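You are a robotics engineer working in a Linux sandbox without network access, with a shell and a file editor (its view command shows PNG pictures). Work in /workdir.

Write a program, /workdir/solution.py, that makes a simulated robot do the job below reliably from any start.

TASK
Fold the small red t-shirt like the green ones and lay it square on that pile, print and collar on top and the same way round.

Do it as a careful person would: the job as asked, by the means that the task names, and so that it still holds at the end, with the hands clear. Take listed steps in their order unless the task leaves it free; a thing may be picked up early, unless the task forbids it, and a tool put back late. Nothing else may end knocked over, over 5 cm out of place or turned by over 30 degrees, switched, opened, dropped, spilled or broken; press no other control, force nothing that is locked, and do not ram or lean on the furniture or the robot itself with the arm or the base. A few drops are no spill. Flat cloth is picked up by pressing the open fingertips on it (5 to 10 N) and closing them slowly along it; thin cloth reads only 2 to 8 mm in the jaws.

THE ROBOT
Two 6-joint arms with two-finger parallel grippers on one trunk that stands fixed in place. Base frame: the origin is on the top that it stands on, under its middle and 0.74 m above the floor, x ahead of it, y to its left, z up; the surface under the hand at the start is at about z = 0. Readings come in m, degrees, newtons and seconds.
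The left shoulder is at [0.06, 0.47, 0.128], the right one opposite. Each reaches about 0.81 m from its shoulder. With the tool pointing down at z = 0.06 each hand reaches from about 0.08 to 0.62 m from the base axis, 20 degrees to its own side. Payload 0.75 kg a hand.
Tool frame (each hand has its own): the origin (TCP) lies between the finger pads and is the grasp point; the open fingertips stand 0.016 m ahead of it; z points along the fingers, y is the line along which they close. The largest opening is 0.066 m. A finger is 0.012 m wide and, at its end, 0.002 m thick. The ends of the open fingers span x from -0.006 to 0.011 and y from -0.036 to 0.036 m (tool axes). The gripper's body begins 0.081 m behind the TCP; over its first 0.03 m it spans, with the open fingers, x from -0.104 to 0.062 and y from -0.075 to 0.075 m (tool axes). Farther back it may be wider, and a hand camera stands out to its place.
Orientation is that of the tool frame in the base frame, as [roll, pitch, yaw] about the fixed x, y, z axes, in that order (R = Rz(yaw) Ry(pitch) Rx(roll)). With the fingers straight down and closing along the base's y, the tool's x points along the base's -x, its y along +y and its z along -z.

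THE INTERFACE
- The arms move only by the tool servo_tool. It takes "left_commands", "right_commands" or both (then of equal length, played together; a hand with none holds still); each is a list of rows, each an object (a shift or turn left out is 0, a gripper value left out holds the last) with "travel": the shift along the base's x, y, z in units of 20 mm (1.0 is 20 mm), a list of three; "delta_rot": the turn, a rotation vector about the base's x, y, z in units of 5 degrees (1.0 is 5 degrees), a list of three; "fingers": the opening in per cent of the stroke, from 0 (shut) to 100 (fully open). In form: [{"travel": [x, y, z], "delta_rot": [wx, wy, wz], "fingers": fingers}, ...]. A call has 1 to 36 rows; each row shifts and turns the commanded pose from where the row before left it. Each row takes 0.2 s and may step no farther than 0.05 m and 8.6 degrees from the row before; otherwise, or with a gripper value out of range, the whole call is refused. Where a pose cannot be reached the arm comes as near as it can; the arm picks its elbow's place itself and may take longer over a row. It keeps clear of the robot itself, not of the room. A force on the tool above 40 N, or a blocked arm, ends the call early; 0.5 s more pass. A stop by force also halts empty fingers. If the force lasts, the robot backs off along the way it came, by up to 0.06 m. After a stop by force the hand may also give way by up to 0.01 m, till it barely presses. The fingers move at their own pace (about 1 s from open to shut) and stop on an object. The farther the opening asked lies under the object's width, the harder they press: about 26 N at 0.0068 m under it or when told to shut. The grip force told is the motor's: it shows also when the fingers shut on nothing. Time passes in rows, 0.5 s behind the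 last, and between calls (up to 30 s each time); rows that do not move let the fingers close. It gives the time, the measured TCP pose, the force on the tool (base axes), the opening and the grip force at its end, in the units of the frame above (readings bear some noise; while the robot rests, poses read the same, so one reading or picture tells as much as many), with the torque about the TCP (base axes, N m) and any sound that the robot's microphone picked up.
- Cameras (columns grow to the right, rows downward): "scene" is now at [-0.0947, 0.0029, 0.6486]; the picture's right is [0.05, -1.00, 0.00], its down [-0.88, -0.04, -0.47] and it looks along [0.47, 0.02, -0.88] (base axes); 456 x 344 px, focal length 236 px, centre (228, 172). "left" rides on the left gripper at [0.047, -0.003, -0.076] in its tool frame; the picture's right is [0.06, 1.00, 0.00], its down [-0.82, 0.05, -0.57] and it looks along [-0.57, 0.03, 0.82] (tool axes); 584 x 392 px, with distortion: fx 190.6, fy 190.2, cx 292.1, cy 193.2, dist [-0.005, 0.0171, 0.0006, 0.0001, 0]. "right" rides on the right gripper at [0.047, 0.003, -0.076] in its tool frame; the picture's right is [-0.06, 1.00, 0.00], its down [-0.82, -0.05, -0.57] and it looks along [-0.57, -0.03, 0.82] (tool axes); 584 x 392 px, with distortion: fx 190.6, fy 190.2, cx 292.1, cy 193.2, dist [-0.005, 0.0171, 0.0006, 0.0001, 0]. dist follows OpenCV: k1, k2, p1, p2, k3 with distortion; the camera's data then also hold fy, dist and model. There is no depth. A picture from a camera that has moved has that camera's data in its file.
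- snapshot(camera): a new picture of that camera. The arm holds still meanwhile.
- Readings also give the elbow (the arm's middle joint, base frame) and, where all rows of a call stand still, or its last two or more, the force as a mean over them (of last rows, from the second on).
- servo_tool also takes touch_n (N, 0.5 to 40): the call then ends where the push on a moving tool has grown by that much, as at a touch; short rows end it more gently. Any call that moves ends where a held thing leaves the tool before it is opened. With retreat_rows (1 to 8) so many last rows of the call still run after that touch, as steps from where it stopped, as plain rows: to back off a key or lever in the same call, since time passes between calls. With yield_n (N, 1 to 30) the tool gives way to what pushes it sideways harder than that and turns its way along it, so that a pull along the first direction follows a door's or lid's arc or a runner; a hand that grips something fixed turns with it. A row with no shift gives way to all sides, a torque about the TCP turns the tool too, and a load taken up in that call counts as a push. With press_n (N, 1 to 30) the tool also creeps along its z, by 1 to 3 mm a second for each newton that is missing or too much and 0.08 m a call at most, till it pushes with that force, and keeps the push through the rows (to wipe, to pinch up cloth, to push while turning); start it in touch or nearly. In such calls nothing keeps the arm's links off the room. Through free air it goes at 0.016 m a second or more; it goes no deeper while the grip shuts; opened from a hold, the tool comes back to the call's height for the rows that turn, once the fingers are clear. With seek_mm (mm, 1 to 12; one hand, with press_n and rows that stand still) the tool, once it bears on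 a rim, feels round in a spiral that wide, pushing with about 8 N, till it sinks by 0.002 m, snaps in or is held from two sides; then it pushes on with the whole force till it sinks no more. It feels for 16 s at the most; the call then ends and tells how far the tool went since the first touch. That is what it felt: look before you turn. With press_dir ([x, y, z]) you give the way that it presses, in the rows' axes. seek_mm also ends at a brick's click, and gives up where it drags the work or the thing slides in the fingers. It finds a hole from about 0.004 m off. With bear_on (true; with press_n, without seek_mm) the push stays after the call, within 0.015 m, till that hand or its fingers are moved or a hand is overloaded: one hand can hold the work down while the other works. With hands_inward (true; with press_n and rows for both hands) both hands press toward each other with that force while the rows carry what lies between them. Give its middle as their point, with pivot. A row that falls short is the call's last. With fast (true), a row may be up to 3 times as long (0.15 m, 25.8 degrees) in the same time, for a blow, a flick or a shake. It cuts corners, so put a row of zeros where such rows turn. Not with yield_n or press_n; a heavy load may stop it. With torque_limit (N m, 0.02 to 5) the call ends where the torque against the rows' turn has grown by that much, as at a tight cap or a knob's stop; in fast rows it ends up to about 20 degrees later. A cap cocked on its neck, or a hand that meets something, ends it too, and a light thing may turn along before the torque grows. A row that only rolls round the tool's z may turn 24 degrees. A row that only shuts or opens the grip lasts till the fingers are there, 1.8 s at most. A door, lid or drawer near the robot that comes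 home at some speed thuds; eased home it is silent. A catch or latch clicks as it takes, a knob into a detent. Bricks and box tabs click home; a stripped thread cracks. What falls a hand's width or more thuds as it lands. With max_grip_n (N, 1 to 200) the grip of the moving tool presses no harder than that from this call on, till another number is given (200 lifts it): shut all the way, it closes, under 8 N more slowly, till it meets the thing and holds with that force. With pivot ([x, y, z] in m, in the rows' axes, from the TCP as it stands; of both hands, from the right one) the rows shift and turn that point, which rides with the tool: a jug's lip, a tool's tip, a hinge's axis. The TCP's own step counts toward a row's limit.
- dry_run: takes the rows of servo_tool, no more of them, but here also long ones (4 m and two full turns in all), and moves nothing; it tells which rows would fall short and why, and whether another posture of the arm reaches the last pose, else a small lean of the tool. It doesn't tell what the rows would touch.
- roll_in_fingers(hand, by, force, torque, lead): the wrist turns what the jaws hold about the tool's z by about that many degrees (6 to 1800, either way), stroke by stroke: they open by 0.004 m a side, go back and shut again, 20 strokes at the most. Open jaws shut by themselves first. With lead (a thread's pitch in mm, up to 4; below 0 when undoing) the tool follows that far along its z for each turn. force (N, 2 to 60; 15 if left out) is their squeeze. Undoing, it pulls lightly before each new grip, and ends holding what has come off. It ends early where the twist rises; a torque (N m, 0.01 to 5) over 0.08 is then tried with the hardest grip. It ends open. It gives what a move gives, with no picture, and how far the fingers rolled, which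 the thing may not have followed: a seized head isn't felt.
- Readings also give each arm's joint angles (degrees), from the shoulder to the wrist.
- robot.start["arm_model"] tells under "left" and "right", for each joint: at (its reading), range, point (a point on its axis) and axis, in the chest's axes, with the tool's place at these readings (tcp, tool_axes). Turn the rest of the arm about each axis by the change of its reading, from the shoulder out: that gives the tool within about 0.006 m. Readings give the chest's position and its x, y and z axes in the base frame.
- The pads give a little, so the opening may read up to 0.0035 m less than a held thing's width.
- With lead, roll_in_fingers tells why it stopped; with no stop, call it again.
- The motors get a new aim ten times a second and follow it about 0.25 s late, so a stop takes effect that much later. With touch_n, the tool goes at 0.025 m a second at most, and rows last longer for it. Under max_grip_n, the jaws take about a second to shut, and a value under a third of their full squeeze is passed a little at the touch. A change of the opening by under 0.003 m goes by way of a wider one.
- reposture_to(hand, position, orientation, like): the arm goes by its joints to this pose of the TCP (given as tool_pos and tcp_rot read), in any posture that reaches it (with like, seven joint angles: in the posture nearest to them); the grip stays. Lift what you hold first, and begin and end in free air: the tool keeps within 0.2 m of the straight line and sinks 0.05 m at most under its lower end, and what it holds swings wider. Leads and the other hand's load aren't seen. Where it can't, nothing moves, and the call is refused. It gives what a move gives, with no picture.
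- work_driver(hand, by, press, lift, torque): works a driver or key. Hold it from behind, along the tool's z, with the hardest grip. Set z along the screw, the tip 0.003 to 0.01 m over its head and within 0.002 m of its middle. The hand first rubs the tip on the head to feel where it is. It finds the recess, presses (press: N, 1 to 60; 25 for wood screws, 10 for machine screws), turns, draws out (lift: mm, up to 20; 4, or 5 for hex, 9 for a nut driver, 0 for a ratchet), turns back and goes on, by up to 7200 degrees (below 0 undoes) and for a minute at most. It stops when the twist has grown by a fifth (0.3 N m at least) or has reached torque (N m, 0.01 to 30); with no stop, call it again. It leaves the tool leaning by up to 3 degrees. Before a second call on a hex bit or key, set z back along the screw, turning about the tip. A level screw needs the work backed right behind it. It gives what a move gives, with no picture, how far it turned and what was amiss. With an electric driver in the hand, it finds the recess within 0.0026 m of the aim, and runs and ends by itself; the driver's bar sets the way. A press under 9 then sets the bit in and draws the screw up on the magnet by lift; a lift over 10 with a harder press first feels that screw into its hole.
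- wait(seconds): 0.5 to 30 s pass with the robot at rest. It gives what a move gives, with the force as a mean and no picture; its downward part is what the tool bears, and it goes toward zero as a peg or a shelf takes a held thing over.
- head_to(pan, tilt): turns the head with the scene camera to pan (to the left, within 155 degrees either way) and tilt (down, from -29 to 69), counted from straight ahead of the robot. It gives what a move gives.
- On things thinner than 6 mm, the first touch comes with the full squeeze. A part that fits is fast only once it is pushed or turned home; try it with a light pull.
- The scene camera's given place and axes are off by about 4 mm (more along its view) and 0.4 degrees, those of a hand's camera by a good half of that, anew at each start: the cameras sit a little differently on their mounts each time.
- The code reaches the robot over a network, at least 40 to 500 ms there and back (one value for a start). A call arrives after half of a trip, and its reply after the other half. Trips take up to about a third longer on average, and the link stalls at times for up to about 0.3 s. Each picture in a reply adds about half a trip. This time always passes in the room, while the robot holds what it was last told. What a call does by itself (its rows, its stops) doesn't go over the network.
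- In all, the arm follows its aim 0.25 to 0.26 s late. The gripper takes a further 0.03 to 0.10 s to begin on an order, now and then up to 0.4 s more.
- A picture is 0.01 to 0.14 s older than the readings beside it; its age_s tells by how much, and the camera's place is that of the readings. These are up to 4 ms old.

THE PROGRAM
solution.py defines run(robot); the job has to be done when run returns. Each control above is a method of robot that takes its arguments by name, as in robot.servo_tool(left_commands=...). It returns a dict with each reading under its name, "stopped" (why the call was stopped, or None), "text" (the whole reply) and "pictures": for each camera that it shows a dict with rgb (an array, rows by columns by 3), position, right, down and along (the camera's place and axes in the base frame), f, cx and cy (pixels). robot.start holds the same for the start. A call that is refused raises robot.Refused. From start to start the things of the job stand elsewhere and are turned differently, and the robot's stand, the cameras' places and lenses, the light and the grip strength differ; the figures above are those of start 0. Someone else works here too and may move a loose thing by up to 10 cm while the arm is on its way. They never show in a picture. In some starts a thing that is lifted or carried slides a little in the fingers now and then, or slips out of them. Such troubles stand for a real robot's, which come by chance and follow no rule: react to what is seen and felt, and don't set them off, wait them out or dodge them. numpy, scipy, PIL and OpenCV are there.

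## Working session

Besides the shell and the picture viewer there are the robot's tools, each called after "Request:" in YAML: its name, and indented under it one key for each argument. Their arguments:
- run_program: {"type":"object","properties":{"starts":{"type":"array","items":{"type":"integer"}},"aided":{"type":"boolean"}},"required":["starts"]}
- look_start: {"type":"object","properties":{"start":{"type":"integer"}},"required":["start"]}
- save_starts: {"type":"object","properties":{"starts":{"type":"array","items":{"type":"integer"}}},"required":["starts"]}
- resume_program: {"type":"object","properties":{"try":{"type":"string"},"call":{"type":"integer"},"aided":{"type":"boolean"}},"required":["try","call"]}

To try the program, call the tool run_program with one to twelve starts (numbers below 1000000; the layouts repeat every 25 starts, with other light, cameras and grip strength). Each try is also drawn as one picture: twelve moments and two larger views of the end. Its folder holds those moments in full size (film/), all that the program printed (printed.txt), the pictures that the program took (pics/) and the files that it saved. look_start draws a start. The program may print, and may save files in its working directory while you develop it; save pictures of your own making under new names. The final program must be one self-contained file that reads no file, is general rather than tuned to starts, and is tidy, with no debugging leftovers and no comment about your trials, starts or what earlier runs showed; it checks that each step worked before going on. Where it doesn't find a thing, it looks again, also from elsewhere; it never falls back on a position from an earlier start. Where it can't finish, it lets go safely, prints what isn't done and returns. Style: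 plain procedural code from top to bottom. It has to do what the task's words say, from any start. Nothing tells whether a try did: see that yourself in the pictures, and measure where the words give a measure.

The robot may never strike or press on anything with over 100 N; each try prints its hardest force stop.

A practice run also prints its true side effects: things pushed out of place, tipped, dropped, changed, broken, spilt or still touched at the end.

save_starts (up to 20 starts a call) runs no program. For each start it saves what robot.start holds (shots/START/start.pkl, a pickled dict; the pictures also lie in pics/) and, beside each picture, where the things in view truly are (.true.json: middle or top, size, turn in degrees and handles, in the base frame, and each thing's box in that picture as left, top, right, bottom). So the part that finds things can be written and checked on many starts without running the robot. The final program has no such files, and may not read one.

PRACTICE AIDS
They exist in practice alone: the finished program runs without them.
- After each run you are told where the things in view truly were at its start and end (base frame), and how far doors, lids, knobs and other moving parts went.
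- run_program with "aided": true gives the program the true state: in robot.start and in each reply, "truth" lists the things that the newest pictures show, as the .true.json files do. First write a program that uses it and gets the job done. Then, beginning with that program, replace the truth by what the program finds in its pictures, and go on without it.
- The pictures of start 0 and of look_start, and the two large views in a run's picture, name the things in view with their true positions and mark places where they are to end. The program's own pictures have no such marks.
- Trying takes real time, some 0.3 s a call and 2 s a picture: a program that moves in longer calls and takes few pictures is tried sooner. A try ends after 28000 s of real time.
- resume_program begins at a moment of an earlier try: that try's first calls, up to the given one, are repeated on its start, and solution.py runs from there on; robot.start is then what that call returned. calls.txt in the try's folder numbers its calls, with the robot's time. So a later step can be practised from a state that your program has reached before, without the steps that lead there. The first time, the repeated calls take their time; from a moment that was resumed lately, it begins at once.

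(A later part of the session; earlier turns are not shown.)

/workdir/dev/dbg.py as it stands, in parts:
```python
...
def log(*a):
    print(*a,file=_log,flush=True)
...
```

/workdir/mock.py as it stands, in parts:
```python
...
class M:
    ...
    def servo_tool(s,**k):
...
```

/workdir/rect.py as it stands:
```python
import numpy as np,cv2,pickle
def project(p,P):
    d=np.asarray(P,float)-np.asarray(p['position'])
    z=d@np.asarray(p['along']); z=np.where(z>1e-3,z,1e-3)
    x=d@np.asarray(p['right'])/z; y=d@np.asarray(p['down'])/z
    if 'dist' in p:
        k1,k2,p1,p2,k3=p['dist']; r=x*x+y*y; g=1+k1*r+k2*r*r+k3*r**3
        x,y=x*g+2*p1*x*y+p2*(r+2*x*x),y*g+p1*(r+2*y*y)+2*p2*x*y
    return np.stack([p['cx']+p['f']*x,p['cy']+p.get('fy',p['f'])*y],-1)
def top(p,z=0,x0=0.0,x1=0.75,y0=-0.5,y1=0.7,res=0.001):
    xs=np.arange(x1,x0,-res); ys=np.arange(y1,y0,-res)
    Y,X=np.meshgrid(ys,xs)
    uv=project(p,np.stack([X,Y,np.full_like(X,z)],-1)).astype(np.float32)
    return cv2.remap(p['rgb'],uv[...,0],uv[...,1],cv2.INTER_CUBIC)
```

Request:
run_program:
  starts: [25,26,27,28,29,30,31,32,33,34,35,36]
  aided: true

```text
start 25: the program ran to its end; ended at 233 s after 121 calls; force stops 0; side effects: none; picture: runs/014_start25/film.png
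truly, at the start (base frame, m): small red t-shirt middle [0.392, -0.041, 0.002], its own corners (two of the hem, then the upper outer ends) [[0.232, -0.277, 0.002], [0.117, 0.035, 0.002], [0.412, 0.236, 0.003], [0.587, -0.238, 0.003]], the middle of its top edge [0.582, 0.029, 0.002], 100% lying open; folded green t-shirt middle [0.414, 0.424, 0.031], turned -108.0 degrees; folded green t-shirt middle [0.423, 0.425, 0.01], turned -110.0 degrees
truly, at the end (base frame, m): small red t-shirt middle [0.402, 0.436, 0.053], its own corners (two of the hem, then the upper outer ends) [[0.506, 0.45, 0.051], [0.486, 0.369, 0.056], [0.412, 0.467, 0.055], [0.41, 0.441, 0.047]], the middle of its top edge [0.511, 0.415, 0.047], 28% lying open; folded green t-shirt middle [0.412, 0.426, 0.031], turned -107.0 degrees; folded green t-shirt middle [0.423, 0.426, 0.01], turned -110.0 degrees; blue work shorts middle [0.325, -0.528, 0.027], its own corners (two of the hem, then the upper outer ends) [[0.363, -0.485, 0.002], [0.236, -0.49, 0.001], [0.295, -0.488, 0.013], [0.325, -0.439, 0.001]], the middle of its top edge [0.184, -0.504, 0.034], 24% lying open; brown sample box right back ear middle [0.352, 0.679, 0.002], turned to 0.0 degrees (shut 90.0, open 0.0); brown sample box right lid wing middle [0.449, 0.689, 0.002], turned to 0.0 degrees (shut 90.0, open 0.0); brown sample box right side middle [0.253, 0.679, 0.002], turned to 0.0 degrees (shut 90.0, open 0.0)
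truly, parts that move: brown sample box right back ear turns from 90 (shut) to 0 (open) degrees: 0 at the start, 0 to 0 on the way, 0 at the end; brown sample box right lid wing turns from 90 (shut) to 0 (open) degrees: 0 at the start, 0 to 0 on the way, 0 at the end; brown sample box right side turns from 90 (shut) to 0 (open) degrees: 0 at the start, 0 to 0 on the way, 0 at the end; brown sample box right front ear turns from 90 (shut) to 0 (open) degrees: -0 at the start, -0 to -0 on the way, -0 at the end; brown sample box back wall turns from 90 (shut) to 0 (open) degrees: -0 at the start, -0 to -0 on the way, -0 at the end; brown sample box lid turns from 90 (shut) to 0 (open) degrees: 0 at the start, 0 to 0 on the way, 0 at the end; brown sample box lid flap turns from 90 (shut) to 0 (open) degrees: 0 at the start, 0 to 0 on the way, 0 at the end; brown sample box front wall turns from 90 (shut) to 0 (open) degrees: -0 at the start, -0 to -0 on the way, -0 at the end

start 26: the program ran to its end; ended at 195 s after 126 calls; force stops 0; side effects: none; picture: runs/014_start26/film.png
truly, at the start (base frame, m): small red t-shirt middle [0.382, -0.046, 0.002], its own corners (two of the hem, then the upper outer ends) [[0.13, -0.18, 0.002], [0.175, 0.15, 0.002], [0.53, 0.189, 0.003], [0.462, -0.311, 0.003]], the middle of its top edge [0.583, -0.073, 0.002], 100% lying open; folded green t-shirt middle [0.315, 0.426, 0.031], turned -99.0 degrees; folded green t-shirt middle [0.324, 0.423, 0.01], turned -102.0 degrees
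truly, at the end (base frame, m): small red t-shirt middle [0.309, 0.425, 0.054], its own corners (two of the hem, then the upper outer ends) [[0.391, 0.461, 0.055], [0.376, 0.398, 0.055], [0.322, 0.353, 0.055], [0.332, 0.376, 0.062]], the middle of its top edge [0.417, 0.412, 0.032], 27% lying open; folded green t-shirt middle [0.3, 0.439, 0.031], turned -99.0 degrees; folded green t-shirt middle [0.321, 0.427, 0.01], turned -102.0 degrees; blue work shorts middle [0.325, -0.528, 0.027], its own corners (two of the hem, then the upper outer ends) [[0.363, -0.485, 0.002], [0.236, -0.49, 0.001], [0.295, -0.488, 0.013], [0.325, -0.439, 0.001]], the middle of its top edge [0.184, -0.504, 0.034], 24% lying open; brown sample box right back ear middle [0.352, 0.679, 0.002], turned to 0.0 degrees (shut 90.0, open 0.0); brown sample box right lid wing middle [0.449, 0.689, 0.002], turned to 0.0 degrees (shut 90.0, open 0.0); brown sample box right side middle [0.253, 0.679, 0.002], turned to 0.0 degrees (shut 90.0, open 0.0)
truly, parts that move: brown sample box right back ear turns from 90 (shut) to 0 (open) degrees: 0 at the start, 0 to 0 on the way, 0 at the end; brown sample box right lid wing turns from 90 (shut) to 0 (open) degrees: 0 at the start, 0 to 0 on the way, 0 at the end; brown sample box right side turns from 90 (shut) to 0 (open) degrees: 0 at the start, 0 to 0 on the way, 0 at the end; brown sample box right front ear turns from 90 (shut) to 0 (open) degrees: -0 at the start, -0 to -0 on the way, -0 at the end; brown sample box front wall turns from 90 (shut) to 0 (open) degrees: -0 at the start, -0 to -0 on the way, -0 at the end; brown sample box back wall turns from 90 (shut) to 0 (open) degrees: -0 at the start, -0 to -0 on the way, -0 at the end; brown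 sample box wall top turns from 90 (shut) to 0 (open) degrees: -0 at the start, -0 to -0 on the way, -0 at the end; brown sample box inner wall turns from 90 (shut) to 0 (open) degrees: -0 at the start, -0 to -0 on the way, -0 at the end

start 27: the program ran to its end; ended at 260 s after 171 calls; force stops 0; side effects: none; picture: runs/014_start27/film.png
truly, at the start (base frame, m): small red t-shirt middle [0.38, -0.025, 0.002], its own corners (two of the hem, then the upper outer ends) [[0.152, -0.197, 0.002], [0.145, 0.136, 0.002], [0.489, 0.23, 0.003], [0.5, -0.275, 0.003]], the middle of its top edge [0.583, -0.02, 0.002], 100% lying open; folded green t-shirt middle [0.303, 0.406, 0.031], turned -87.0 degrees; folded green t-shirt middle [0.314, 0.412, 0.01], turned -89.0 degrees; blue work shorts middle [0.325, -0.528, 0.027], its own corners (two of the hem, then the upper outer ends) [[0.363, -0.485, 0.002], [0.236, -0.49, 0.001], [0.295, -0.488, 0.013], [0.325, -0.439, 0.001]], the middle of its top edge [0.184, -0.504, 0.034], 24% lying open
truly, at the end (base frame, m): small red t-shirt middle [0.292, 0.407, 0.054], its own corners (two of the hem, then the upper outer ends) [[0.375, 0.472, 0.052], [0.375, 0.401, 0.051], [0.264, 0.325, 0.056], [0.311, 0.401, 0.048]], the middle of its top edge [0.405, 0.42, 0.043], 29% lying open; folded green t-shirt middle [0.302, 0.406, 0.031], turned -86.0 degrees; folded green t-shirt middle [0.314, 0.412, 0.01], turned -89.0 degrees; blue work shorts middle [0.325, -0.528, 0.027], its own corners (two of the hem, then the upper outer ends) [[0.363, -0.485, 0.002], [0.236, -0.49, 0.001], [0.295, -0.488, 0.013], [0.325, -0.439, 0.001]], the middle of its top edge [0.184, -0.504, 0.034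], 24% lying open; brown sample box right back ear middle [0.352, 0.679, 0.002], turned to 0.0 degrees (shut 90.0, open 0.0); brown sample box right lid wing middle [0.449, 0.689, 0.002], turned to 0.0 degrees (shut 90.0, open 0.0); brown sample box right side middle [0.253, 0.679, 0.002], turned to 0.0 degrees (shut 90.0, open 0.0)
truly, parts that move: brown sample box right back ear turns from 90 (shut) to 0 (open) degrees: 0 at the start, 0 to 0 on the way, 0 at the end; brown sample box right lid wing turns from 90 (shut) to 0 (open) degrees: 0 at the start, 0 to 0 on the way, 0 at the end; brown sample box right side turns from 90 (shut) to 0 (open) degrees: 0 at the start, 0 to 0 on the way, 0 at the end; brown sample box right front ear turns from 90 (shut) to 0 (open) degrees: -0 at the start, -0 to -0 on the way, -0 at the end; brown sample box front wall turns from 90 (shut) to 0 (open) degrees: -0 at the start, -0 to -0 on the way, -0 at the end; brown sample box wall top turns from 90 (shut) to 0 (open) degrees: -0 at the start, -0 to -0 on the way, -0 at the end; brown sample box back wall turns from 90 (shut) to 0 (open) degrees: -0 at the start, -0 to -0 on the way, -0 at the end; brown sample box inner wall turns from 90 (shut) to 0 (open) degrees: -0 at the start, -0 to -0 on the way, -0 at the end

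start 28: the program ran to its end; ended at 255 s after 137 calls; force stops 0; side effects: none; picture: runs/014_start28/film.png
truly, at the start (base frame, m): small red t-shirt middle [0.416, 0.153, 0.002], its own corners (two of the hem, then the upper outer ends) [[0.175, 0.001, 0.002], [0.195, 0.333, 0.002], [0.546, 0.397, 0.003], [0.515, -0.106, 0.003]], the middle of its top edge [0.619, 0.14, 0.002], 100% lying open; blue work shorts middle [0.325, -0.328, 0.027], its own corners (two of the hem, then the upper outer ends) [[0.363, -0.285, 0.002], [0.236, -0.29, 0.001], [0.295, -0.288, 0.013], [0.325, -0.239, 0.001]], the middle of its top edge [0.184, -0.304, 0.034], 24% lying open; folded green t-shirt middle [0.29, 0.603, 0.031], turned -78.0 degrees; folded green t-shirt middle [0.3, 0.616, 0.01], turned -80.0 degrees
truly, at the end (base frame, m): small red t-shirt middle [0.281, 0.612, 0.053], its own corners (two of the hem, then the upper outer ends) [[0.344, 0.681, 0.052], [0.371, 0.594, 0.051], [0.288, 0.67, 0.056], [0.271, 0.653, 0.051]], the middle of its top edge [0.387, 0.66, 0.043], 29% lying open; blue work shorts middle [0.325, -0.328, 0.027], its own corners (two of the hem, then the upper outer ends) [[0.363, -0.285, 0.002], [0.236, -0.29, 0.001], [0.295, -0.288, 0.013], [0.325, -0.239, 0.001]], the middle of its top edge [0.184, -0.304, 0.034], 24% lying open; folded green t-shirt middle [0.289, 0.604, 0.031], turned -77.0 degrees; folded green t-shirt middle [0.3, 0.616, 0.01], turned -80.0 degrees
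truly, parts that move: brown sample box right lid wing turns from 90 (shut) to 0 (open) degrees: 0 at the start, 0 to 0 on the way, 0 at the end; brown sample box right back ear turns from 90 (shut) to 0 (open) degrees: 0 at the start, 0 to 0 on the way, 0 at the end; brown sample box right side turns from 90 (shut) to 0 (open) degrees: 0 at the start, 0 to 0 on the way, 0 at the end; brown sample box right front ear turns from 90 (shut) to 0 (open) degrees: -0 at the start, -0 to -0 on the way, -0 at the end; brown sample box front wall turns from 90 (shut) to 0 (open) degrees: -0 at the start, -0 to -0 on the way, -0 at the end; brown sample box wall top turns from 90 (shut) to 0 (open) degrees: -0 at the start, -0 to -0 on the way, -0 at the end; brown sample box inner wall turns from 90 (shut) to 0 (open) degrees: -0 at the start, -0 to -0 on the way, -0 at the end; brown sample box back wall turns from 90 (shut) to 0 (open) degrees: -0 at the start, -0 to -0 on the way, -0 at the end

start 29: the program ran to its end; ended at 251 s after 159 calls; force stops 0; side effects: none; picture: runs/014_start29/film.png
truly, at the start (base frame, m): small red t-shirt middle [0.422, 0.155, 0.002], its own corners (two of the hem, then the upper outer ends) [[0.214, -0.041, 0.002], [0.171, 0.29, 0.002], [0.503, 0.42, 0.003], [0.568, -0.08, 0.003]], the middle of its top edge [0.623, 0.181, 0.002], 100% lying open; blue work shorts middle [0.325, -0.328, 0.027], its own corners (two of the hem, then the upper outer ends) [[0.363, -0.285, 0.002], [0.236, -0.29, 0.001], [0.295, -0.288, 0.013], [0.325, -0.239, 0.001]], the middle of its top edge [0.184, -0.304, 0.034], 24% lying open; folded green t-shirt middle [0.261, 0.639, 0.031], turned -102.0 degrees; folded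 green t-shirt middle [0.27, 0.637, 0.01], turned -104.0 degrees
truly, at the end (base frame, m): small red t-shirt middle [0.253, 0.645, 0.052], its own corners (two of the hem, then the upper outer ends) [[0.344, 0.694, 0.051], [0.315, 0.58, 0.05], [0.308, 0.66, 0.047], [0.292, 0.733, 0.049]], the middle of its top edge [0.366, 0.64, 0.043], 31% lying open; blue work shorts middle [0.325, -0.328, 0.027], its own corners (two of the hem, then the upper outer ends) [[0.363, -0.285, 0.002], [0.236, -0.29, 0.001], [0.295, -0.288, 0.013], [0.325, -0.239, 0.001]], the middle of its top edge [0.184, -0.304, 0.034], 24% lying open; folded green t-shirt middle [0.26, 0.639, 0.031], turned -102.0 degrees; folded green t-shirt middle [0.27, 0.637, 0.01], turned -104.0 degrees
truly, parts that move: brown sample box right back ear turns from 90 (shut) to 0 (open) degrees: 0 at the start, 0 to 0 on the way, 0 at the end; brown sample box right lid wing turns from 90 (shut) to 0 (open) degrees: 0 at the start, 0 to 0 on the way, 0 at the end; brown sample box right side turns from 90 (shut) to 0 (open) degrees: 0 at the start, 0 to 0 on the way, 0 at the end; brown sample box right front ear turns from 90 (shut) to 0 (open) degrees: -0 at the start, -0 to -0 on the way, -0 at the end; brown sample box front wall turns from 90 (shut) to 0 (open) degrees: -0 at the start, -0 to -0 on the way, -0 at the end; brown sample box inner wall turns from 90 (shut) to 0 (open) degrees: -0 at the start, -0 to -0 on the way, -0 at the end; brown sample box back wall turns from 90 (shut) to 0 (open) degrees: -0 at the start, -0 to -0 on the way, -0 at the end; brown sample box lid turns from 90 (shut) to 0 (open) degrees: 0 at the start, 0 to 0 on the way, 0 at the end

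start 30: the program ran to its end; ended at 277 s after 160 calls; force stops 0; side effects: none; picture: runs/014_start30/film.png
truly, at the start (base frame, m): small red t-shirt middle [0.412, 0.048, 0.002], its own corners (two of the hem, then the upper outer ends) [[0.149, -0.062, 0.002], [0.224, 0.262, 0.002], [0.58, 0.268, 0.003], [0.467, -0.224, 0.003]], the middle of its top edge [0.61, 0.002, 0.002], 100% lying open; folded green t-shirt middle [0.295, 0.535, 0.031], turned -79.0 degrees; folded green t-shirt middle [0.306, 0.547, 0.01], turned -82.0 degrees; blue work shorts middle [0.325, -0.428, 0.027], its own corners (two of the hem, then the upper outer ends) [[0.363, -0.385, 0.002], [0.236, -0.39, 0.001], [0.296, -0.387, 0.013], [0.325, -0.339, 0.001]], the middle of its top edge [0.184, -0.404, 0.034], 24% lying open
truly, at the end (base frame, m): small red t-shirt middle [0.572, 0.358, 0.013], its own corners (two of the hem, then the upper outer ends) [[0.629, 0.383, 0.011], [0.646, 0.34, 0.008], [0.604, 0.416, 0.026], [0.552, 0.406, 0.009]], the middle of its top edge [0.69, 0.373, 0.002], 28% lying open; folded green t-shirt middle [0.295, 0.535, 0.031], turned -79.0 degrees; folded green t-shirt middle [0.306, 0.547, 0.01], turned -82.0 degrees; blue work shorts middle [0.325, -0.428, 0.027], its own corners (two of the hem, then the upper outer ends) [[0.363, -0.385, 0.002], [0.236, -0.39, 0.001], [0.296, -0.387, 0.013], [0.325, -0.339, 0.001]], the middle of its top edge [0.184, -0.404, 0.034], 24% lying open; brown sample box right lid wing middle [0.448, 0.79, 0.002], turned to 0.0 degrees (shut 90.0, open 0.0); brown sample box right back ear middle [0.351, 0.779, 0.002], turned to 0.0 degrees (shut 90.0, open 0.0); brown sample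 box right side middle [0.253, 0.779, 0.002], turned to 0.0 degrees (shut 90.0, open 0.0)
truly, parts that move: brown sample box right lid wing turns from 90 (shut) to 0 (open) degrees: 0 at the start, 0 to 0 on the way, 0 at the end; brown sample box right back ear turns from 90 (shut) to 0 (open) degrees: 0 at the start, 0 to 0 on the way, 0 at the end; brown sample box right side turns from 90 (shut) to 0 (open) degrees: 0 at the start, 0 to 0 on the way, 0 at the end
  try: _run(_Spy(robot))
         ~~~~^^^^^^^^^^^^^
  File "solution.py", line 835, in run
    stack(robot)
    ~~~~~^^^^^^^
  File "solution.py", line 823, in stack
    raise RuntimeError("the folded shirt could not be laid on the pile")
RuntimeError: the folded shirt could not be laid on the pile

start 31: the program ran to its end; ended at 202 s after 138 calls; force stops 0; side effects: none; picture: runs/014_start31/film.png
truly, at the start (base frame, m): small red t-shirt middle [0.414, -0.04, 0.002], its own corners (two of the hem, then the upper outer ends) [[0.219, -0.248, 0.002], [0.155, 0.079, 0.002], [0.478, 0.23, 0.003], [0.575, -0.265, 0.003]], the middle of its top edge [0.613, -0.001, 0.002], 100% lying open; folded green t-shirt middle [0.316, 0.422, 0.031], turned -94.0 degrees; folded green t-shirt middle [0.326, 0.421, 0.01], turned -97.0 degrees; blue work shorts middle [0.325, -0.528, 0.027], its own corners (two of the hem, then the upper outer ends) [[0.363, -0.485, 0.002], [0.236, -0.49, 0.001], [0.295, -0.488, 0.013], [0.325, -0.439, 0.001]], the middle of its top edge [0.184, -0.504, 0.034], 24% lying open
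truly, at the end (base frame, m): small red t-shirt middle [0.301, 0.424, 0.054], its own corners (two of the hem, then the upper outer ends) [[0.4, 0.444, 0.053], [0.391, 0.383, 0.053], [0.327, 0.461, 0.054], [0.294, 0.404, 0.047]], the middle of its top edge [0.407, 0.419, 0.048], 27% lying open; folded green t-shirt middle [0.314, 0.424, 0.031], turned -94.0 degrees; folded green t-shirt middle [0.326, 0.421, 0.01], turned -97.0 degrees; blue work shorts middle [0.325, -0.528, 0.027], its own corners (two of the hem, then the upper outer ends) [[0.363, -0.485, 0.002], [0.236, -0.49, 0.001], [0.295, -0.488, 0.013], [0.325, -0.439, 0.001]], the middle of its top edge [0.184, -0.504, 0.034], 24% lying open; brown sample box right back ear middle [0.352, 0.679, 0.002], turned to 0.0 degrees (shut 90.0, open 0.0); brown sample box right lid wing middle [0.449, 0.689, 0.002], turned to 0.0 degrees (shut 90.0, open 0.0); brown sample box right side middle [0.253, 0.679, 0.002], turned to 0.0 degrees (shut 90.0, open 0.0)
truly, parts that move: brown sample box right back ear turns from 90 (shut) to 0 (open) degrees: 0 at the start, 0 to 0 on the way, 0 at the end; brown sample box right lid wing turns from 90 (shut) to 0 (open) degrees: 0 at the start, 0 to 0 on the way, 0 at the end; brown sample box right side turns from 90 (shut) to 0 (open) degrees: 0 at the start, 0 to 0 on the way, 0 at the end; brown sample box right front ear turns from 90 (shut) to 0 (open) degrees: -0 at the start, -0 to -0 on the way, -0 at the end; brown sample box front wall turns from 90 (shut) to 0 (open) degrees: -0 at the start, -0 to -0 on the way, -0 at the end; brown sample box back wall turns from 90 (shut) to 0 (open) degrees: -0 at the start, -0 to -0 on the way, -0 at the end; brown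 sample box wall top turns from 90 (shut) to 0 (open) degrees: -0 at the start, -0 to -0 on the way, -0 at the end; brown sample box inner wall turns from 90 (shut) to 0 (open) degrees: -0 at the start, -0 to -0 on the way, -0 at the end

start 32: the program ran to its end; ended at 240 s after 147 calls; force stops 0; side effects: none; picture: runs/014_start32/film.png
truly, at the start (base frame, m): small red t-shirt middle [0.439, 0.158, 0.002], its own corners (two of the hem, then the upper outer ends) [[0.227, -0.033, 0.002], [0.191, 0.298, 0.002], [0.526, 0.421, 0.003], [0.58, -0.081, 0.003]], the middle of its top edge [0.641, 0.18, 0.002], 100% lying open; blue work shorts middle [0.325, -0.328, 0.027], its own corners (two of the hem, then the upper outer ends) [[0.363, -0.285, 0.002], [0.236, -0.29, 0.001], [0.295, -0.288, 0.013], [0.325, -0.239, 0.001]], the middle of its top edge [0.184, -0.304, 0.034], 24% lying open; folded green t-shirt middle [0.294, 0.633, 0.031], turned -87.0 degrees; folded green t-shirt middle [0.306, 0.639, 0.01], turned -89.0 degrees
truly, at the end (base frame, m): small red t-shirt middle [0.287, 0.638, 0.053], its own corners (two of the hem, then the upper outer ends) [[0.37, 0.678, 0.055], [0.381, 0.609, 0.05], [0.304, 0.682, 0.063], [0.291, 0.704, 0.051]], the middle of its top edge [0.39, 0.656, 0.041], 27% lying open; blue work shorts middle [0.325, -0.328, 0.027], its own corners (two of the hem, then the upper outer ends) [[0.363, -0.285, 0.002], [0.236, -0.29, 0.001], [0.295, -0.288, 0.013], [0.325, -0.239, 0.001]], the middle of its top edge [0.184, -0.304, 0.034], 24% lying open; folded green t-shirt middle [0.268, 0.65, 0.031], turned -86.0 degrees; folded green t-shirt middle [0.305, 0.64, 0.01], turned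 -89.0 degrees
truly, parts that move: brown sample box right lid wing turns from 90 (shut) to 0 (open) degrees: 0 at the start, 0 to 0 on the way, 0 at the end; brown sample box right back ear turns from 90 (shut) to 0 (open) degrees: 0 at the start, 0 to 0 on the way, 0 at the end; brown sample box right side turns from 90 (shut) to 0 (open) degrees: 0 at the start, 0 to 0 on the way, 0 at the end; brown sample box right front ear turns from 90 (shut) to 0 (open) degrees: -0 at the start, -0 to -0 on the way, -0 at the end; brown sample box lid turns from 90 (shut) to 0 (open) degrees: 0 at the start, 0 to 0 on the way, 0 at the end; brown sample box back wall turns from 90 (shut) to 0 (open) degrees: -0 at the start, -0 to -0 on the way, -0 at the end; brown sample box front wall turns from 90 (shut) to 0 (open) degrees: -0 at the start, -0 to -0 on the way, -0 at the end; brown sample box wall top turns from 90 (shut) to 0 (open) degrees: -0 at the start, -0 to -0 on the way, -0 at the end

start 33: the program ran to its end; ended at 259 s after 147 calls; force stops 0; side effects: none; picture: runs/014_start33/film.png
truly, at the start (base frame, m): small red t-shirt middle [0.417, 0.003, 0.002], its own corners (two of the hem, then the upper outer ends) [[0.239, -0.221, 0.002], [0.149, 0.1, 0.002], [0.459, 0.277, 0.003], [0.596, -0.209, 0.003]], the middle of its top edge [0.612, 0.058, 0.002], 100% lying open; folded green t-shirt middle [0.298, 0.4, 0.031], turned -120.0 degrees; folded green t-shirt middle [0.307, 0.403, 0.01], turned -122.0 degrees
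truly, at the end (base frame, m): small red t-shirt middle [0.304, 0.405, 0.053], its own corners (two of the hem, then the upper outer ends) [[0.389, 0.421, 0.057], [0.378, 0.338, 0.058], [0.334, 0.434, 0.052], [0.329, 0.344, 0.055]], the middle of its top edge [0.407, 0.368, 0.044], 27% lying open; folded green t-shirt middle [0.297, 0.402, 0.031], turned -119.0 degrees; blue work shorts middle [0.325, -0.528, 0.027], its own corners (two of the hem, then the upper outer ends) [[0.363, -0.485, 0.002], [0.236, -0.49, 0.001], [0.295, -0.488, 0.013], [0.325, -0.439, 0.001]], the middle of its top edge [0.184, -0.504, 0.034], 24% lying open; folded green t-shirt middle [0.307, 0.403, 0.01], turned -122.0 degrees; brown sample box right back ear middle [0.352, 0.679, 0.002], turned to 0.0 degrees (shut 90.0, open 0.0); brown sample box right lid wing middle [0.449, 0.689, 0.002], turned to 0.0 degrees (shut 90.0, open 0.0); brown sample box right side middle [0.253, 0.679, 0.002], turned to 0.0 degrees (shut 90.0, open 0.0)
truly, parts that move: brown sample box right back ear turns from 90 (shut) to 0 (open) degrees: 0 at the start, 0 to 0 on the way, 0 at the end; brown sample box right lid wing turns from 90 (shut) to 0 (open) degrees: 0 at the start, 0 to 0 on the way, 0 at the end; brown sample box right side turns from 90 (shut) to 0 (open) degrees: 0 at the start, 0 to 0 on the way, 0 at the end; brown sample box right front ear turns from 90 (shut) to 0 (open) degrees: -0 at the start, -0 to -0 on the way, -0 at the end; brown sample box back wall turns from 90 (shut) to 0 (open) degrees: -0 at the start, -0 to -0 on the way, -0 at the end; brown sample box front wall turns from 90 (shut) to 0 (open) degrees: -0 at the start, -0 to -0 on the way, -0 at the end; brown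 sample box wall top turns from 90 (shut) to 0 (open) degrees: -0 at the start, -0 to -0 on the way, -0 at the end; brown sample box lid turns from 90 (shut) to 0 (open) degrees: 0 at the start, 0 to 0 on the way, 0 at the end

start 34: the program ran to its end; ended at 272 s after 178 calls; force stops 0; side effects: none; picture: runs/014_start34/film.png
truly, at the start (base frame, m): small red t-shirt middle [0.341, -0.077, 0.002], its own corners (two of the hem, then the upper outer ends) [[0.103, -0.235, 0.002], [0.116, 0.098, 0.002], [0.464, 0.17, 0.002], [0.446, -0.334, 0.003]], the middle of its top edge [0.544, -0.085, 0.002], 100% lying open; folded green t-shirt middle [0.304, 0.317, 0.031], turned -92.0 degrees; folded green t-shirt middle [0.314, 0.319, 0.01], turned -94.0 degrees; blue work shorts middle [0.325, -0.578, 0.027], its own corners (two of the hem, then the upper outer ends) [[0.363, -0.535, 0.002], [0.236, -0.54, 0.001], [0.295, -0.538, 0.013], [0.325, -0.489, 0.001]], the middle of its top edge [0.184, -0.554, 0.034], 24% lying open
truly, at the end (base frame, m): small red t-shirt middle [0.295, 0.314, 0.055], its own corners (two of the hem, then the upper outer ends) [[0.371, 0.354, 0.049], [0.379, 0.309, 0.055], [0.28, 0.25, 0.052], [0.336, 0.265, 0.065]], the middle of its top edge [0.411, 0.311, 0.057], 26% lying open; folded green t-shirt middle [0.301, 0.32, 0.031], turned -91.0 degrees; folded green t-shirt middle [0.313, 0.319, 0.01], turned -94.0 degrees; blue work shorts middle [0.325, -0.578, 0.027], its own corners (two of the hem, then the upper outer ends) [[0.363, -0.535, 0.002], [0.236, -0.54, 0.001], [0.295, -0.538, 0.013], [0.325, -0.489, 0.001]], the middle of its top edge [0.184, -0.554, 0.034], 24% lying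 open; brown sample box right back ear middle [0.352, 0.629, 0.002], turned to 0.0 degrees (shut 90.0, open 0.0); brown sample box right lid wing middle [0.449, 0.639, 0.002], turned to 0.0 degrees (shut 90.0, open 0.0); brown sample box right side middle [0.253, 0.629, 0.002], turned to 0.0 degrees (shut 90.0, open 0.0); brown sample box right front ear middle [0.153, 0.629, 0.002], turned to -0.0 degrees (shut 90.0, open 0.0)
truly, parts that move: brown sample box right lid wing turns from 90 (shut) to 0 (open) degrees: 0 at the start, 0 to 0 on the way, 0 at the end; brown sample box right back ear turns from 90 (shut) to 0 (open) degrees: 0 at the start, 0 to 0 on the way, 0 at the end; brown sample box right side turns from 90 (shut) to 0 (open) degrees: 0 at the start, 0 to 0 on the way, 0 at the end; brown sample box right front ear turns from 90 (shut) to 0 (open) degrees: -0 at the start, -0 to -0 on the way, -0 at the end; brown sample box front wall turns from 90 (shut) to 0 (open) degrees: -0 at the start, -0 to -0 on the way, -0 at the end; brown sample box wall top turns from 90 (shut) to 0 (open) degrees: -0 at the start, -0 to -0 on the way, -0 at the end; brown sample box back wall turns from 90 (shut) to 0 (open) degrees: -0 at the start, -0 to -0 on the way, -0 at the end; brown sample box inner wall turns from 90 (shut) to 0 (open) degrees: -0 at the start, -0 to -0 on the way, -0 at the end

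start 35: the program ran to its end; ended at 307 s after 188 calls; force stops 0; side effects: none; picture: runs/014_start35/film.png
truly, at the start (base frame, m): small red t-shirt middle [0.341, -0.033, 0.002], its own corners (two of the hem, then the upper outer ends) [[0.148, -0.243, 0.002], [0.08, 0.083, 0.002], [0.402, 0.238, 0.003], [0.505, -0.256, 0.003]], the middle of its top edge [0.539, 0.009, 0.002], 100% lying open; folded green t-shirt middle [0.371, 0.443, 0.031], turned -82.0 degrees; folded green t-shirt middle [0.382, 0.453, 0.01], turned -85.0 degrees; blue work shorts middle [0.325, -0.528, 0.027], its own corners (two of the hem, then the upper outer ends) [[0.363, -0.485, 0.002], [0.236, -0.49, 0.001], [0.296, -0.487, 0.013], [0.325, -0.439, 0.001]], the middle of its top edge [0.184, -0.504, 0.034], 24% lying open
truly, at the end (base frame, m): small red t-shirt middle [0.388, 0.468, 0.05], its own corners (two of the hem, then the upper outer ends) [[0.399, 0.538, 0.05], [0.471, 0.444, 0.046], [0.477, 0.451, 0.028], [0.384, 0.548, 0.053]], the middle of its top edge [0.48, 0.517, 0.003], 31% lying open; folded green t-shirt middle [0.35, 0.45, 0.031], turned -75.0 degrees; folded green t-shirt middle [0.376, 0.457, 0.01], turned -83.0 degrees; blue work shorts middle [0.325, -0.528, 0.027], its own corners (two of the hem, then the upper outer ends) [[0.363, -0.485, 0.002], [0.236, -0.49, 0.001], [0.296, -0.487, 0.013], [0.325, -0.439, 0.001]], the middle of its top edge [0.184, -0.504, 0.034], 24% lying open; brown sample box right back ear middle [0.351, 0.679, 0.002], turned to 0.0 degrees (shut 90.0, open 0.0); brown sample box right lid wing middle [0.448, 0.69, 0.002], turned to 0.0 degrees (shut 90.0, open 0.0); brown sample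 box right side middle [0.253, 0.679, 0.002], turned to 0.0 degrees (shut 90.0, open 0.0)
truly, parts that move: brown sample box right back ear turns from 90 (shut) to 0 (open) degrees: 0 at the start, 0 to 0 on the way, 0 at the end; brown sample box right lid wing turns from 90 (shut) to 0 (open) degrees: 0 at the start, 0 to 0 on the way, 0 at the end; brown sample box right side turns from 90 (shut) to 0 (open) degrees: 0 at the start, 0 to 0 on the way, 0 at the end; brown sample box lid flap turns from 90 (shut) to 0 (open) degrees: 0 at the start, 0 to 0 on the way, 0 at the end; brown sample box lid turns from 90 (shut) to 0 (open) degrees: 0 at the start, 0 to 0 on the way, 0 at the end; brown sample box back wall turns from 90 (shut) to 0 (open) degrees: -0 at the start, -0 to -0 on the way, -0 at the end; brown sample box right front ear turns from 90 (shut) to 0 (open) degrees: -0 at the start, -0 to -0 on the way, -0 at the end; brown sample box front wall turns from 90 (shut) to 0 (open) degrees: -0 at the start, -0 to -0 on the way, -0 at the end

start 36: the program ran to its end; ended at 222 s after 129 calls; force stops 0; side effects: none; picture: runs/014_start36/film.png
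truly, at the start (base frame, m): small red t-shirt middle [0.437, -0.019, 0.002], its own corners (two of the hem, then the upper outer ends) [[0.181, -0.145, 0.002], [0.236, 0.183, 0.002], [0.591, 0.211, 0.003], [0.509, -0.287, 0.003]], the middle of its top edge [0.637, -0.052, 0.002], 100% lying open; folded green t-shirt middle [0.376, 0.417, 0.031], turned -118.0 degrees; folded green t-shirt middle [0.385, 0.42, 0.01], turned -121.0 degrees; blue work shorts middle [0.325, -0.528, 0.027], its own corners (two of the hem, then the upper outer ends) [[0.363, -0.485, 0.002], [0.236, -0.49, 0.001], [0.296, -0.487, 0.013], [0.325, -0.439, 0.001]], the middle of its top edge [0.184, -0.504, 0.034], 24% lying open
truly, at the end (base frame, m): small red t-shirt middle [0.373, 0.419, 0.053], its own corners (two of the hem, then the upper outer ends) [[0.456, 0.42, 0.05], [0.432, 0.353, 0.057], [0.352, 0.358, 0.051], [0.383, 0.36, 0.061]], the middle of its top edge [0.476, 0.379, 0.04], 29% lying open; folded green t-shirt middle [0.371, 0.425, 0.031], turned -117.0 degrees; folded green t-shirt middle [0.384, 0.422, 0.01], turned -120.0 degrees; blue work shorts middle [0.325, -0.528, 0.027], its own corners (two of the hem, then the upper outer ends) [[0.363, -0.485, 0.002], [0.236, -0.49, 0.001], [0.296, -0.487, 0.013], [0.325, -0.439, 0.001]], the middle of its top edge [0.184, -0.504, 0.034], 24% lying open; brown sample box right back ear middle [0.351, 0.679, 0.002], turned to 0.0 degrees (shut 90.0, open 0.0); brown sample box right lid wing middle [0.448, 0.69, 0.002], turned to 0.0 degrees (shut 90.0, open 0.0); brown sample box right side middle [0.253, 0.679, 0.002], turned to 0.0 degrees (shut 90.0, open 0.0)
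truly, parts that move: brown sample box right back ear turns from 90 (shut) to 0 (open) degrees: 0 at the start, 0 to 0 on the way, 0 at the end; brown sample box right lid wing turns from 90 (shut) to 0 (open) degrees: 0 at the start, 0 to 0 on the way, 0 at the end; brown sample box right side turns from 90 (shut) to 0 (open) degrees: 0 at the start, 0 to 0 on the way, 0 at the end; brown sample box right front ear turns from 90 (shut) to 0 (open) degrees: -0 at the start, -0 to -0 on the way, -0 at the end; brown sample box back wall turns from 90 (shut) to 0 (open) degrees: -0 at the start, -0 to -0 on the way, -0 at the end; brown sample box lid turns from 90 (shut) to 0 (open) degrees: 0 at the start, 0 to 0 on the way, 0 at the end; brown sample box lid flap turns from 90 (shut) to 0 (open) degrees: 0 at the start, 0 to 0 on the way, 0 at the end; brown sample box front wall turns from 90 (shut) to 0 (open) degrees: -0 at the start, -0 to -0 on the way, -0 at the end
```

```bash
cd /workdir; python3 ev.py 014; python3 eg.py 014; cat > sm.sh <<'E'
for d in $(ls -d runs/$1_start* | sort -t t -k3 -n); do echo -n "${d##*start} "; grep "^PINCH\|HELD False\|stopped\|Error" $d/log.txt | sed 's/ of .*//; s/PINCH //; s/servo_tool.*stopped/stopped/' | cut -c1-60 | tr '\n' ' '; echo; done
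E
sh sm.sh 014; python3 gv.py 4 014 25:-1 26:-1 27:-1 28:-1 29:-1 30:-1 31:-1 32:-1 33:-1 34:-1 35:-1 36:-1
```

```text
s25 #81  ang  -2.1 L 189 W 186/190 skew   4 neck 204,  2 hem 184, -1 top 44 z 14
s25 #116 ang -14.6 L 193 W 181/199 skew  -4 neck 203, 13 hem 190, -9 top 77 z 53 | dang  2.4 near   4  15 left  -7  10 right   1   1 neck -17, 18
   GREEN MOVED [-0.002  0.002  0.   ] 1.0
s26 #77  ang  -1.3 L 204 W 186/157 skew -11 neck 207,  2 hem 167, 15 top 44 z 15
s26 #121 ang  -8.7 L 208 W 175/163 skew  -5 neck 206,  4 hem 170, 12 top 78 z 54 | dang  0.3 near  26  31 left -20 -25 right  -7   0 neck   5, -8
   GREEN MOVED [-0.015  0.013  0.   ] 0.0
s27 #108 ang  -1.5 L 197 W 194/190 skew -15 neck 212, 11 hem 173, 11 top 43 z 14
s27 #166 ang   9.6 L 186 W 188/202 skew   2 neck 203, -8 hem 176, 21 top 81 z 54 | dang  5.6 near   7  23 left  -6  19 right  -4   7 neck -11,  7
s28 #80  ang   3.6 L 197 W 187/176 skew  11 neck 206,  4 hem 174,-14 top 44 z 13
s28 #132 ang  20.9 L 206 W 185/158 skew   7 neck 208,  9 hem 173,-10 top 73 z 53 | dang  7.9 near   8  26 left  -7   7 right  -2  41 neck  -6, 33
s29 #81  ang  -3.4 L 202 W 198/187 skew   2 neck 210,  2 hem 175, -3 top 41 z 13
s29 #154 ang  -3.7 L 200 W 196/195 skew   4 neck 210, -1 hem 174, -5 top 76 z 52 | dang  8.3 near  -2  22 left  -4  24 right  -9  21 neck -11, 23
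s30 #80  ang  -0.1 L 218 W 177/152 skew  -9 neck 218,  2 hem 167, -5 top 41 z 14
s30 #92  ang   8.9 L 219 W 176/154 skew -10 neck 220,  1 hem 167, -3 top 37 z 13
s31 #80  ang  -3.5 L 202 W 174/155 skew  -5 neck 202, -4 hem 180,  3 top 39 z 14
s31 #133 ang  -6.4 L 192 W 168/191 skew -10 neck 198,  7 hem 187, -7 top 79 z 54 | dang -2.4 near   8  11 left  -8  -4 right  13  -7 neck -21,  1
   GREEN MOVED [-0.002  0.002  0.   ] 0.0
s32 #89  ang   1.0 L 193 W 185/168 skew  -3 neck 195, -1 hem 175,-10 top 42 z 14
s32 #142 ang  10.0 L 193 W 184/171 skew  -3 neck 194, -2 hem 178,-10 top 78 z 53 | dang  6.0 near  32  55 left -24 -11 right -18  10 neck   8, -3
   GREEN MOVED [-0.026  0.017  0.   ] 1.0
s33 #78  ang   0.1 L 192 W 194/177 skew -15 neck 203,  3 hem 175,  1 top 40 z 13
s33 #142 ang -18.1 L 184 W 191/187 skew  -2 neck 199, -3 hem 173,  4 top 85 z 53 | dang 10.9 near  12  50 left -12  21 right -10  26 neck  -2, 24
   GREEN MOVED [-0.001  0.002  0.   ] 1.0
s34 #120 ang  -0.1 L 213 W 166/157 skew  -4 neck 217, -3 hem 174, 14 top 42 z 15
s34 #173 ang   3.3 L 211 W 158/141 skew  -5 neck 213,-11 hem 178, 23 top 82 z 55 | dang  4.3 near   3  20 left -28 -21 right   4  27 neck  -4, -7
   GREEN MOVED [-0.003  0.003  0.   ] 1.0
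s35 #83  ang   0.1 L 218 W 198/187 skew -10 neck 222,  2 hem 157,  6 top 39 z 13
s35 #183 ang  27.8 L 216 W 192/185 skew  -3 neck 209,  3 hem 157, -2 top 77 z 50 | dang 12.8 near  32  77 left -20  24 right -17  35 neck  28, 31
   GREEN MOVED [-0.021  0.007  0.   ] 7.0
s36 #80  ang   2.6 L 208 W 187/168 skew   2 neck 189,  7 hem 178, -6 top 36 z 14
s36 #124 ang -26.4 L 209 W 178/175 skew   1 neck 211,  7 hem 179, -8 top 75 z 53 | dang  0.6 near  18  19 left  -8  -7 right   3   7 neck  -0,  7
   GREEN MOVED [-0.005  0.008  0.   ] 1.0
s25 W 162/189 neck0 -432  -0 hem | -5  -1 |-19  -1 |-20   0 |-19   2 |-18   3  neck |-31  -2 z37 |  1   4 z 6
s26 W 164/181 neck0 -427   3 hem | -7   4 |-26   6 |-29   6 |-29   5 |-30   4  neck |-27  -5 z47 |  9 -13 z 2
s27 W 169/180 neck0 -429   6 hem | -7   6 |-16   4 |-18   5 |-18   4 |-22  11  neck | -8 -12 z32 | 16  -2 z 2
s28 W 167/180 neck0 -430  -4 hem | -4   7 |-15  10 |-14   6 |-11   3 |-13   3  neck |  4   7 z35 | 18  19 z 2
s29 W 186/175 neck0 -426  -7 hem | -4   9 |-21  10 |-25  14 |-26  14 |-27  16  neck |-41   9 z36 |  8  21 z 2
s30 W 166/169 neck0 -430  -4 hem | -5  -6 |-17  -6 |-17  -6 |-18  -4 |-18  -3  neck |-13  -8 z34 | 33   3 z 2
s31 W 168/172 neck0 -432  -5 hem | -6  -1 |-16  -1 |-17   1 |-13  -2 |-12  -0  neck |-31  -1 z32 | 10  -4 z 2
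s32 W 180/183 neck0 -428  -1 hem | -4   2 |-21   5 |-21   4 |-21   2 |-20   3  neck |-37   5 z36 | -1  13 z 2
s33 W 176/184 neck0 -431  -1 hem | -3  -1 |-25   1 |-26  -3 |-28   0 |-27  -2  neck |-40  -2 z37 |  1  -3 z 4
s34 W 164/165 neck0 -417   2 hem | -2   4 | -9   7 | -9   6 | -7   4 | -7   3  neck |-17 -13 z49 | 35 -13 z 2
s35 W 193/200 neck0 -428  12 hem | -7  -4 |-26  -8 |-27  -9 |-27 -10 |-28 -10  neck |  8  -7 z48 | 37 -22 z 2
s36 W 180/181 neck0 -431   1 hem | -6  -4 |-19  -6 |-20  -8 |-20  -6 |-20  -4  neck |-31  -7 z38 | -8   2 z 2
25 [4.3, 2.5] [4.0, 2.5] [2.5, 3.1] [6.5] 
26 [3.0, 3.4] [2.3, 2.4] [4.0, 3.6] [6.8] 
27 [4.8, 4.1] [2.7, 2.4] [0.0, 6.1] [0.0, 0.0] [1.7, 3.1] [8.2] 
28 [3.2, 2.0] [2.4, 2.4] [6.2, 1.8] [8.0] 
29 [4.9, 3.2] [2.4, 2.2] [2.4, 6.2] [6.5] 
30 [2.4, 2.0] [2.2, 2.0] [4.0, 7.2]     raise RuntimeError("the folded shirt could not be laid o RuntimeError: the folded shirt could not be laid on the pile 
31 [4.5, 2.2] [2.2, 2.0] [2.8, 2.2] [2.5] #105 stopped in row 4 (left hand): the held thing left the t [4.5] 
32 [2.2, 2.0] [2.2, 3.4] [3.1, 8.1] [8.7] 
33 [5.3, 3.4] [2.7, 4.6] [6.5, 8.0] [6.5] 
34 [2.3, 2.1] [2.3, 2.1] [1.8, 0.0] #84 stopped in row 7 (right hand): the held thing left the t [3.0, 0.0] #104 stopped in row 7 (left hand): the held thing left the t [4.8, 1.8] [6.0] 
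35 [1.7, 2.1] [2.1, 2.9] [2.7, 2.9] [3.8] 
36 [3.3, 3.0] [3.6, 2.4] [2.4, 3.3] [4.8] /workdir/ev.py:9: RuntimeWarning: invalid value encountered in divide
  a=Q[2]+Q[3]-Q[0]-Q[1]; L=np.linalg.norm(a)/2; a/=2*L; c=np.array([-a[1],a[0]])
```

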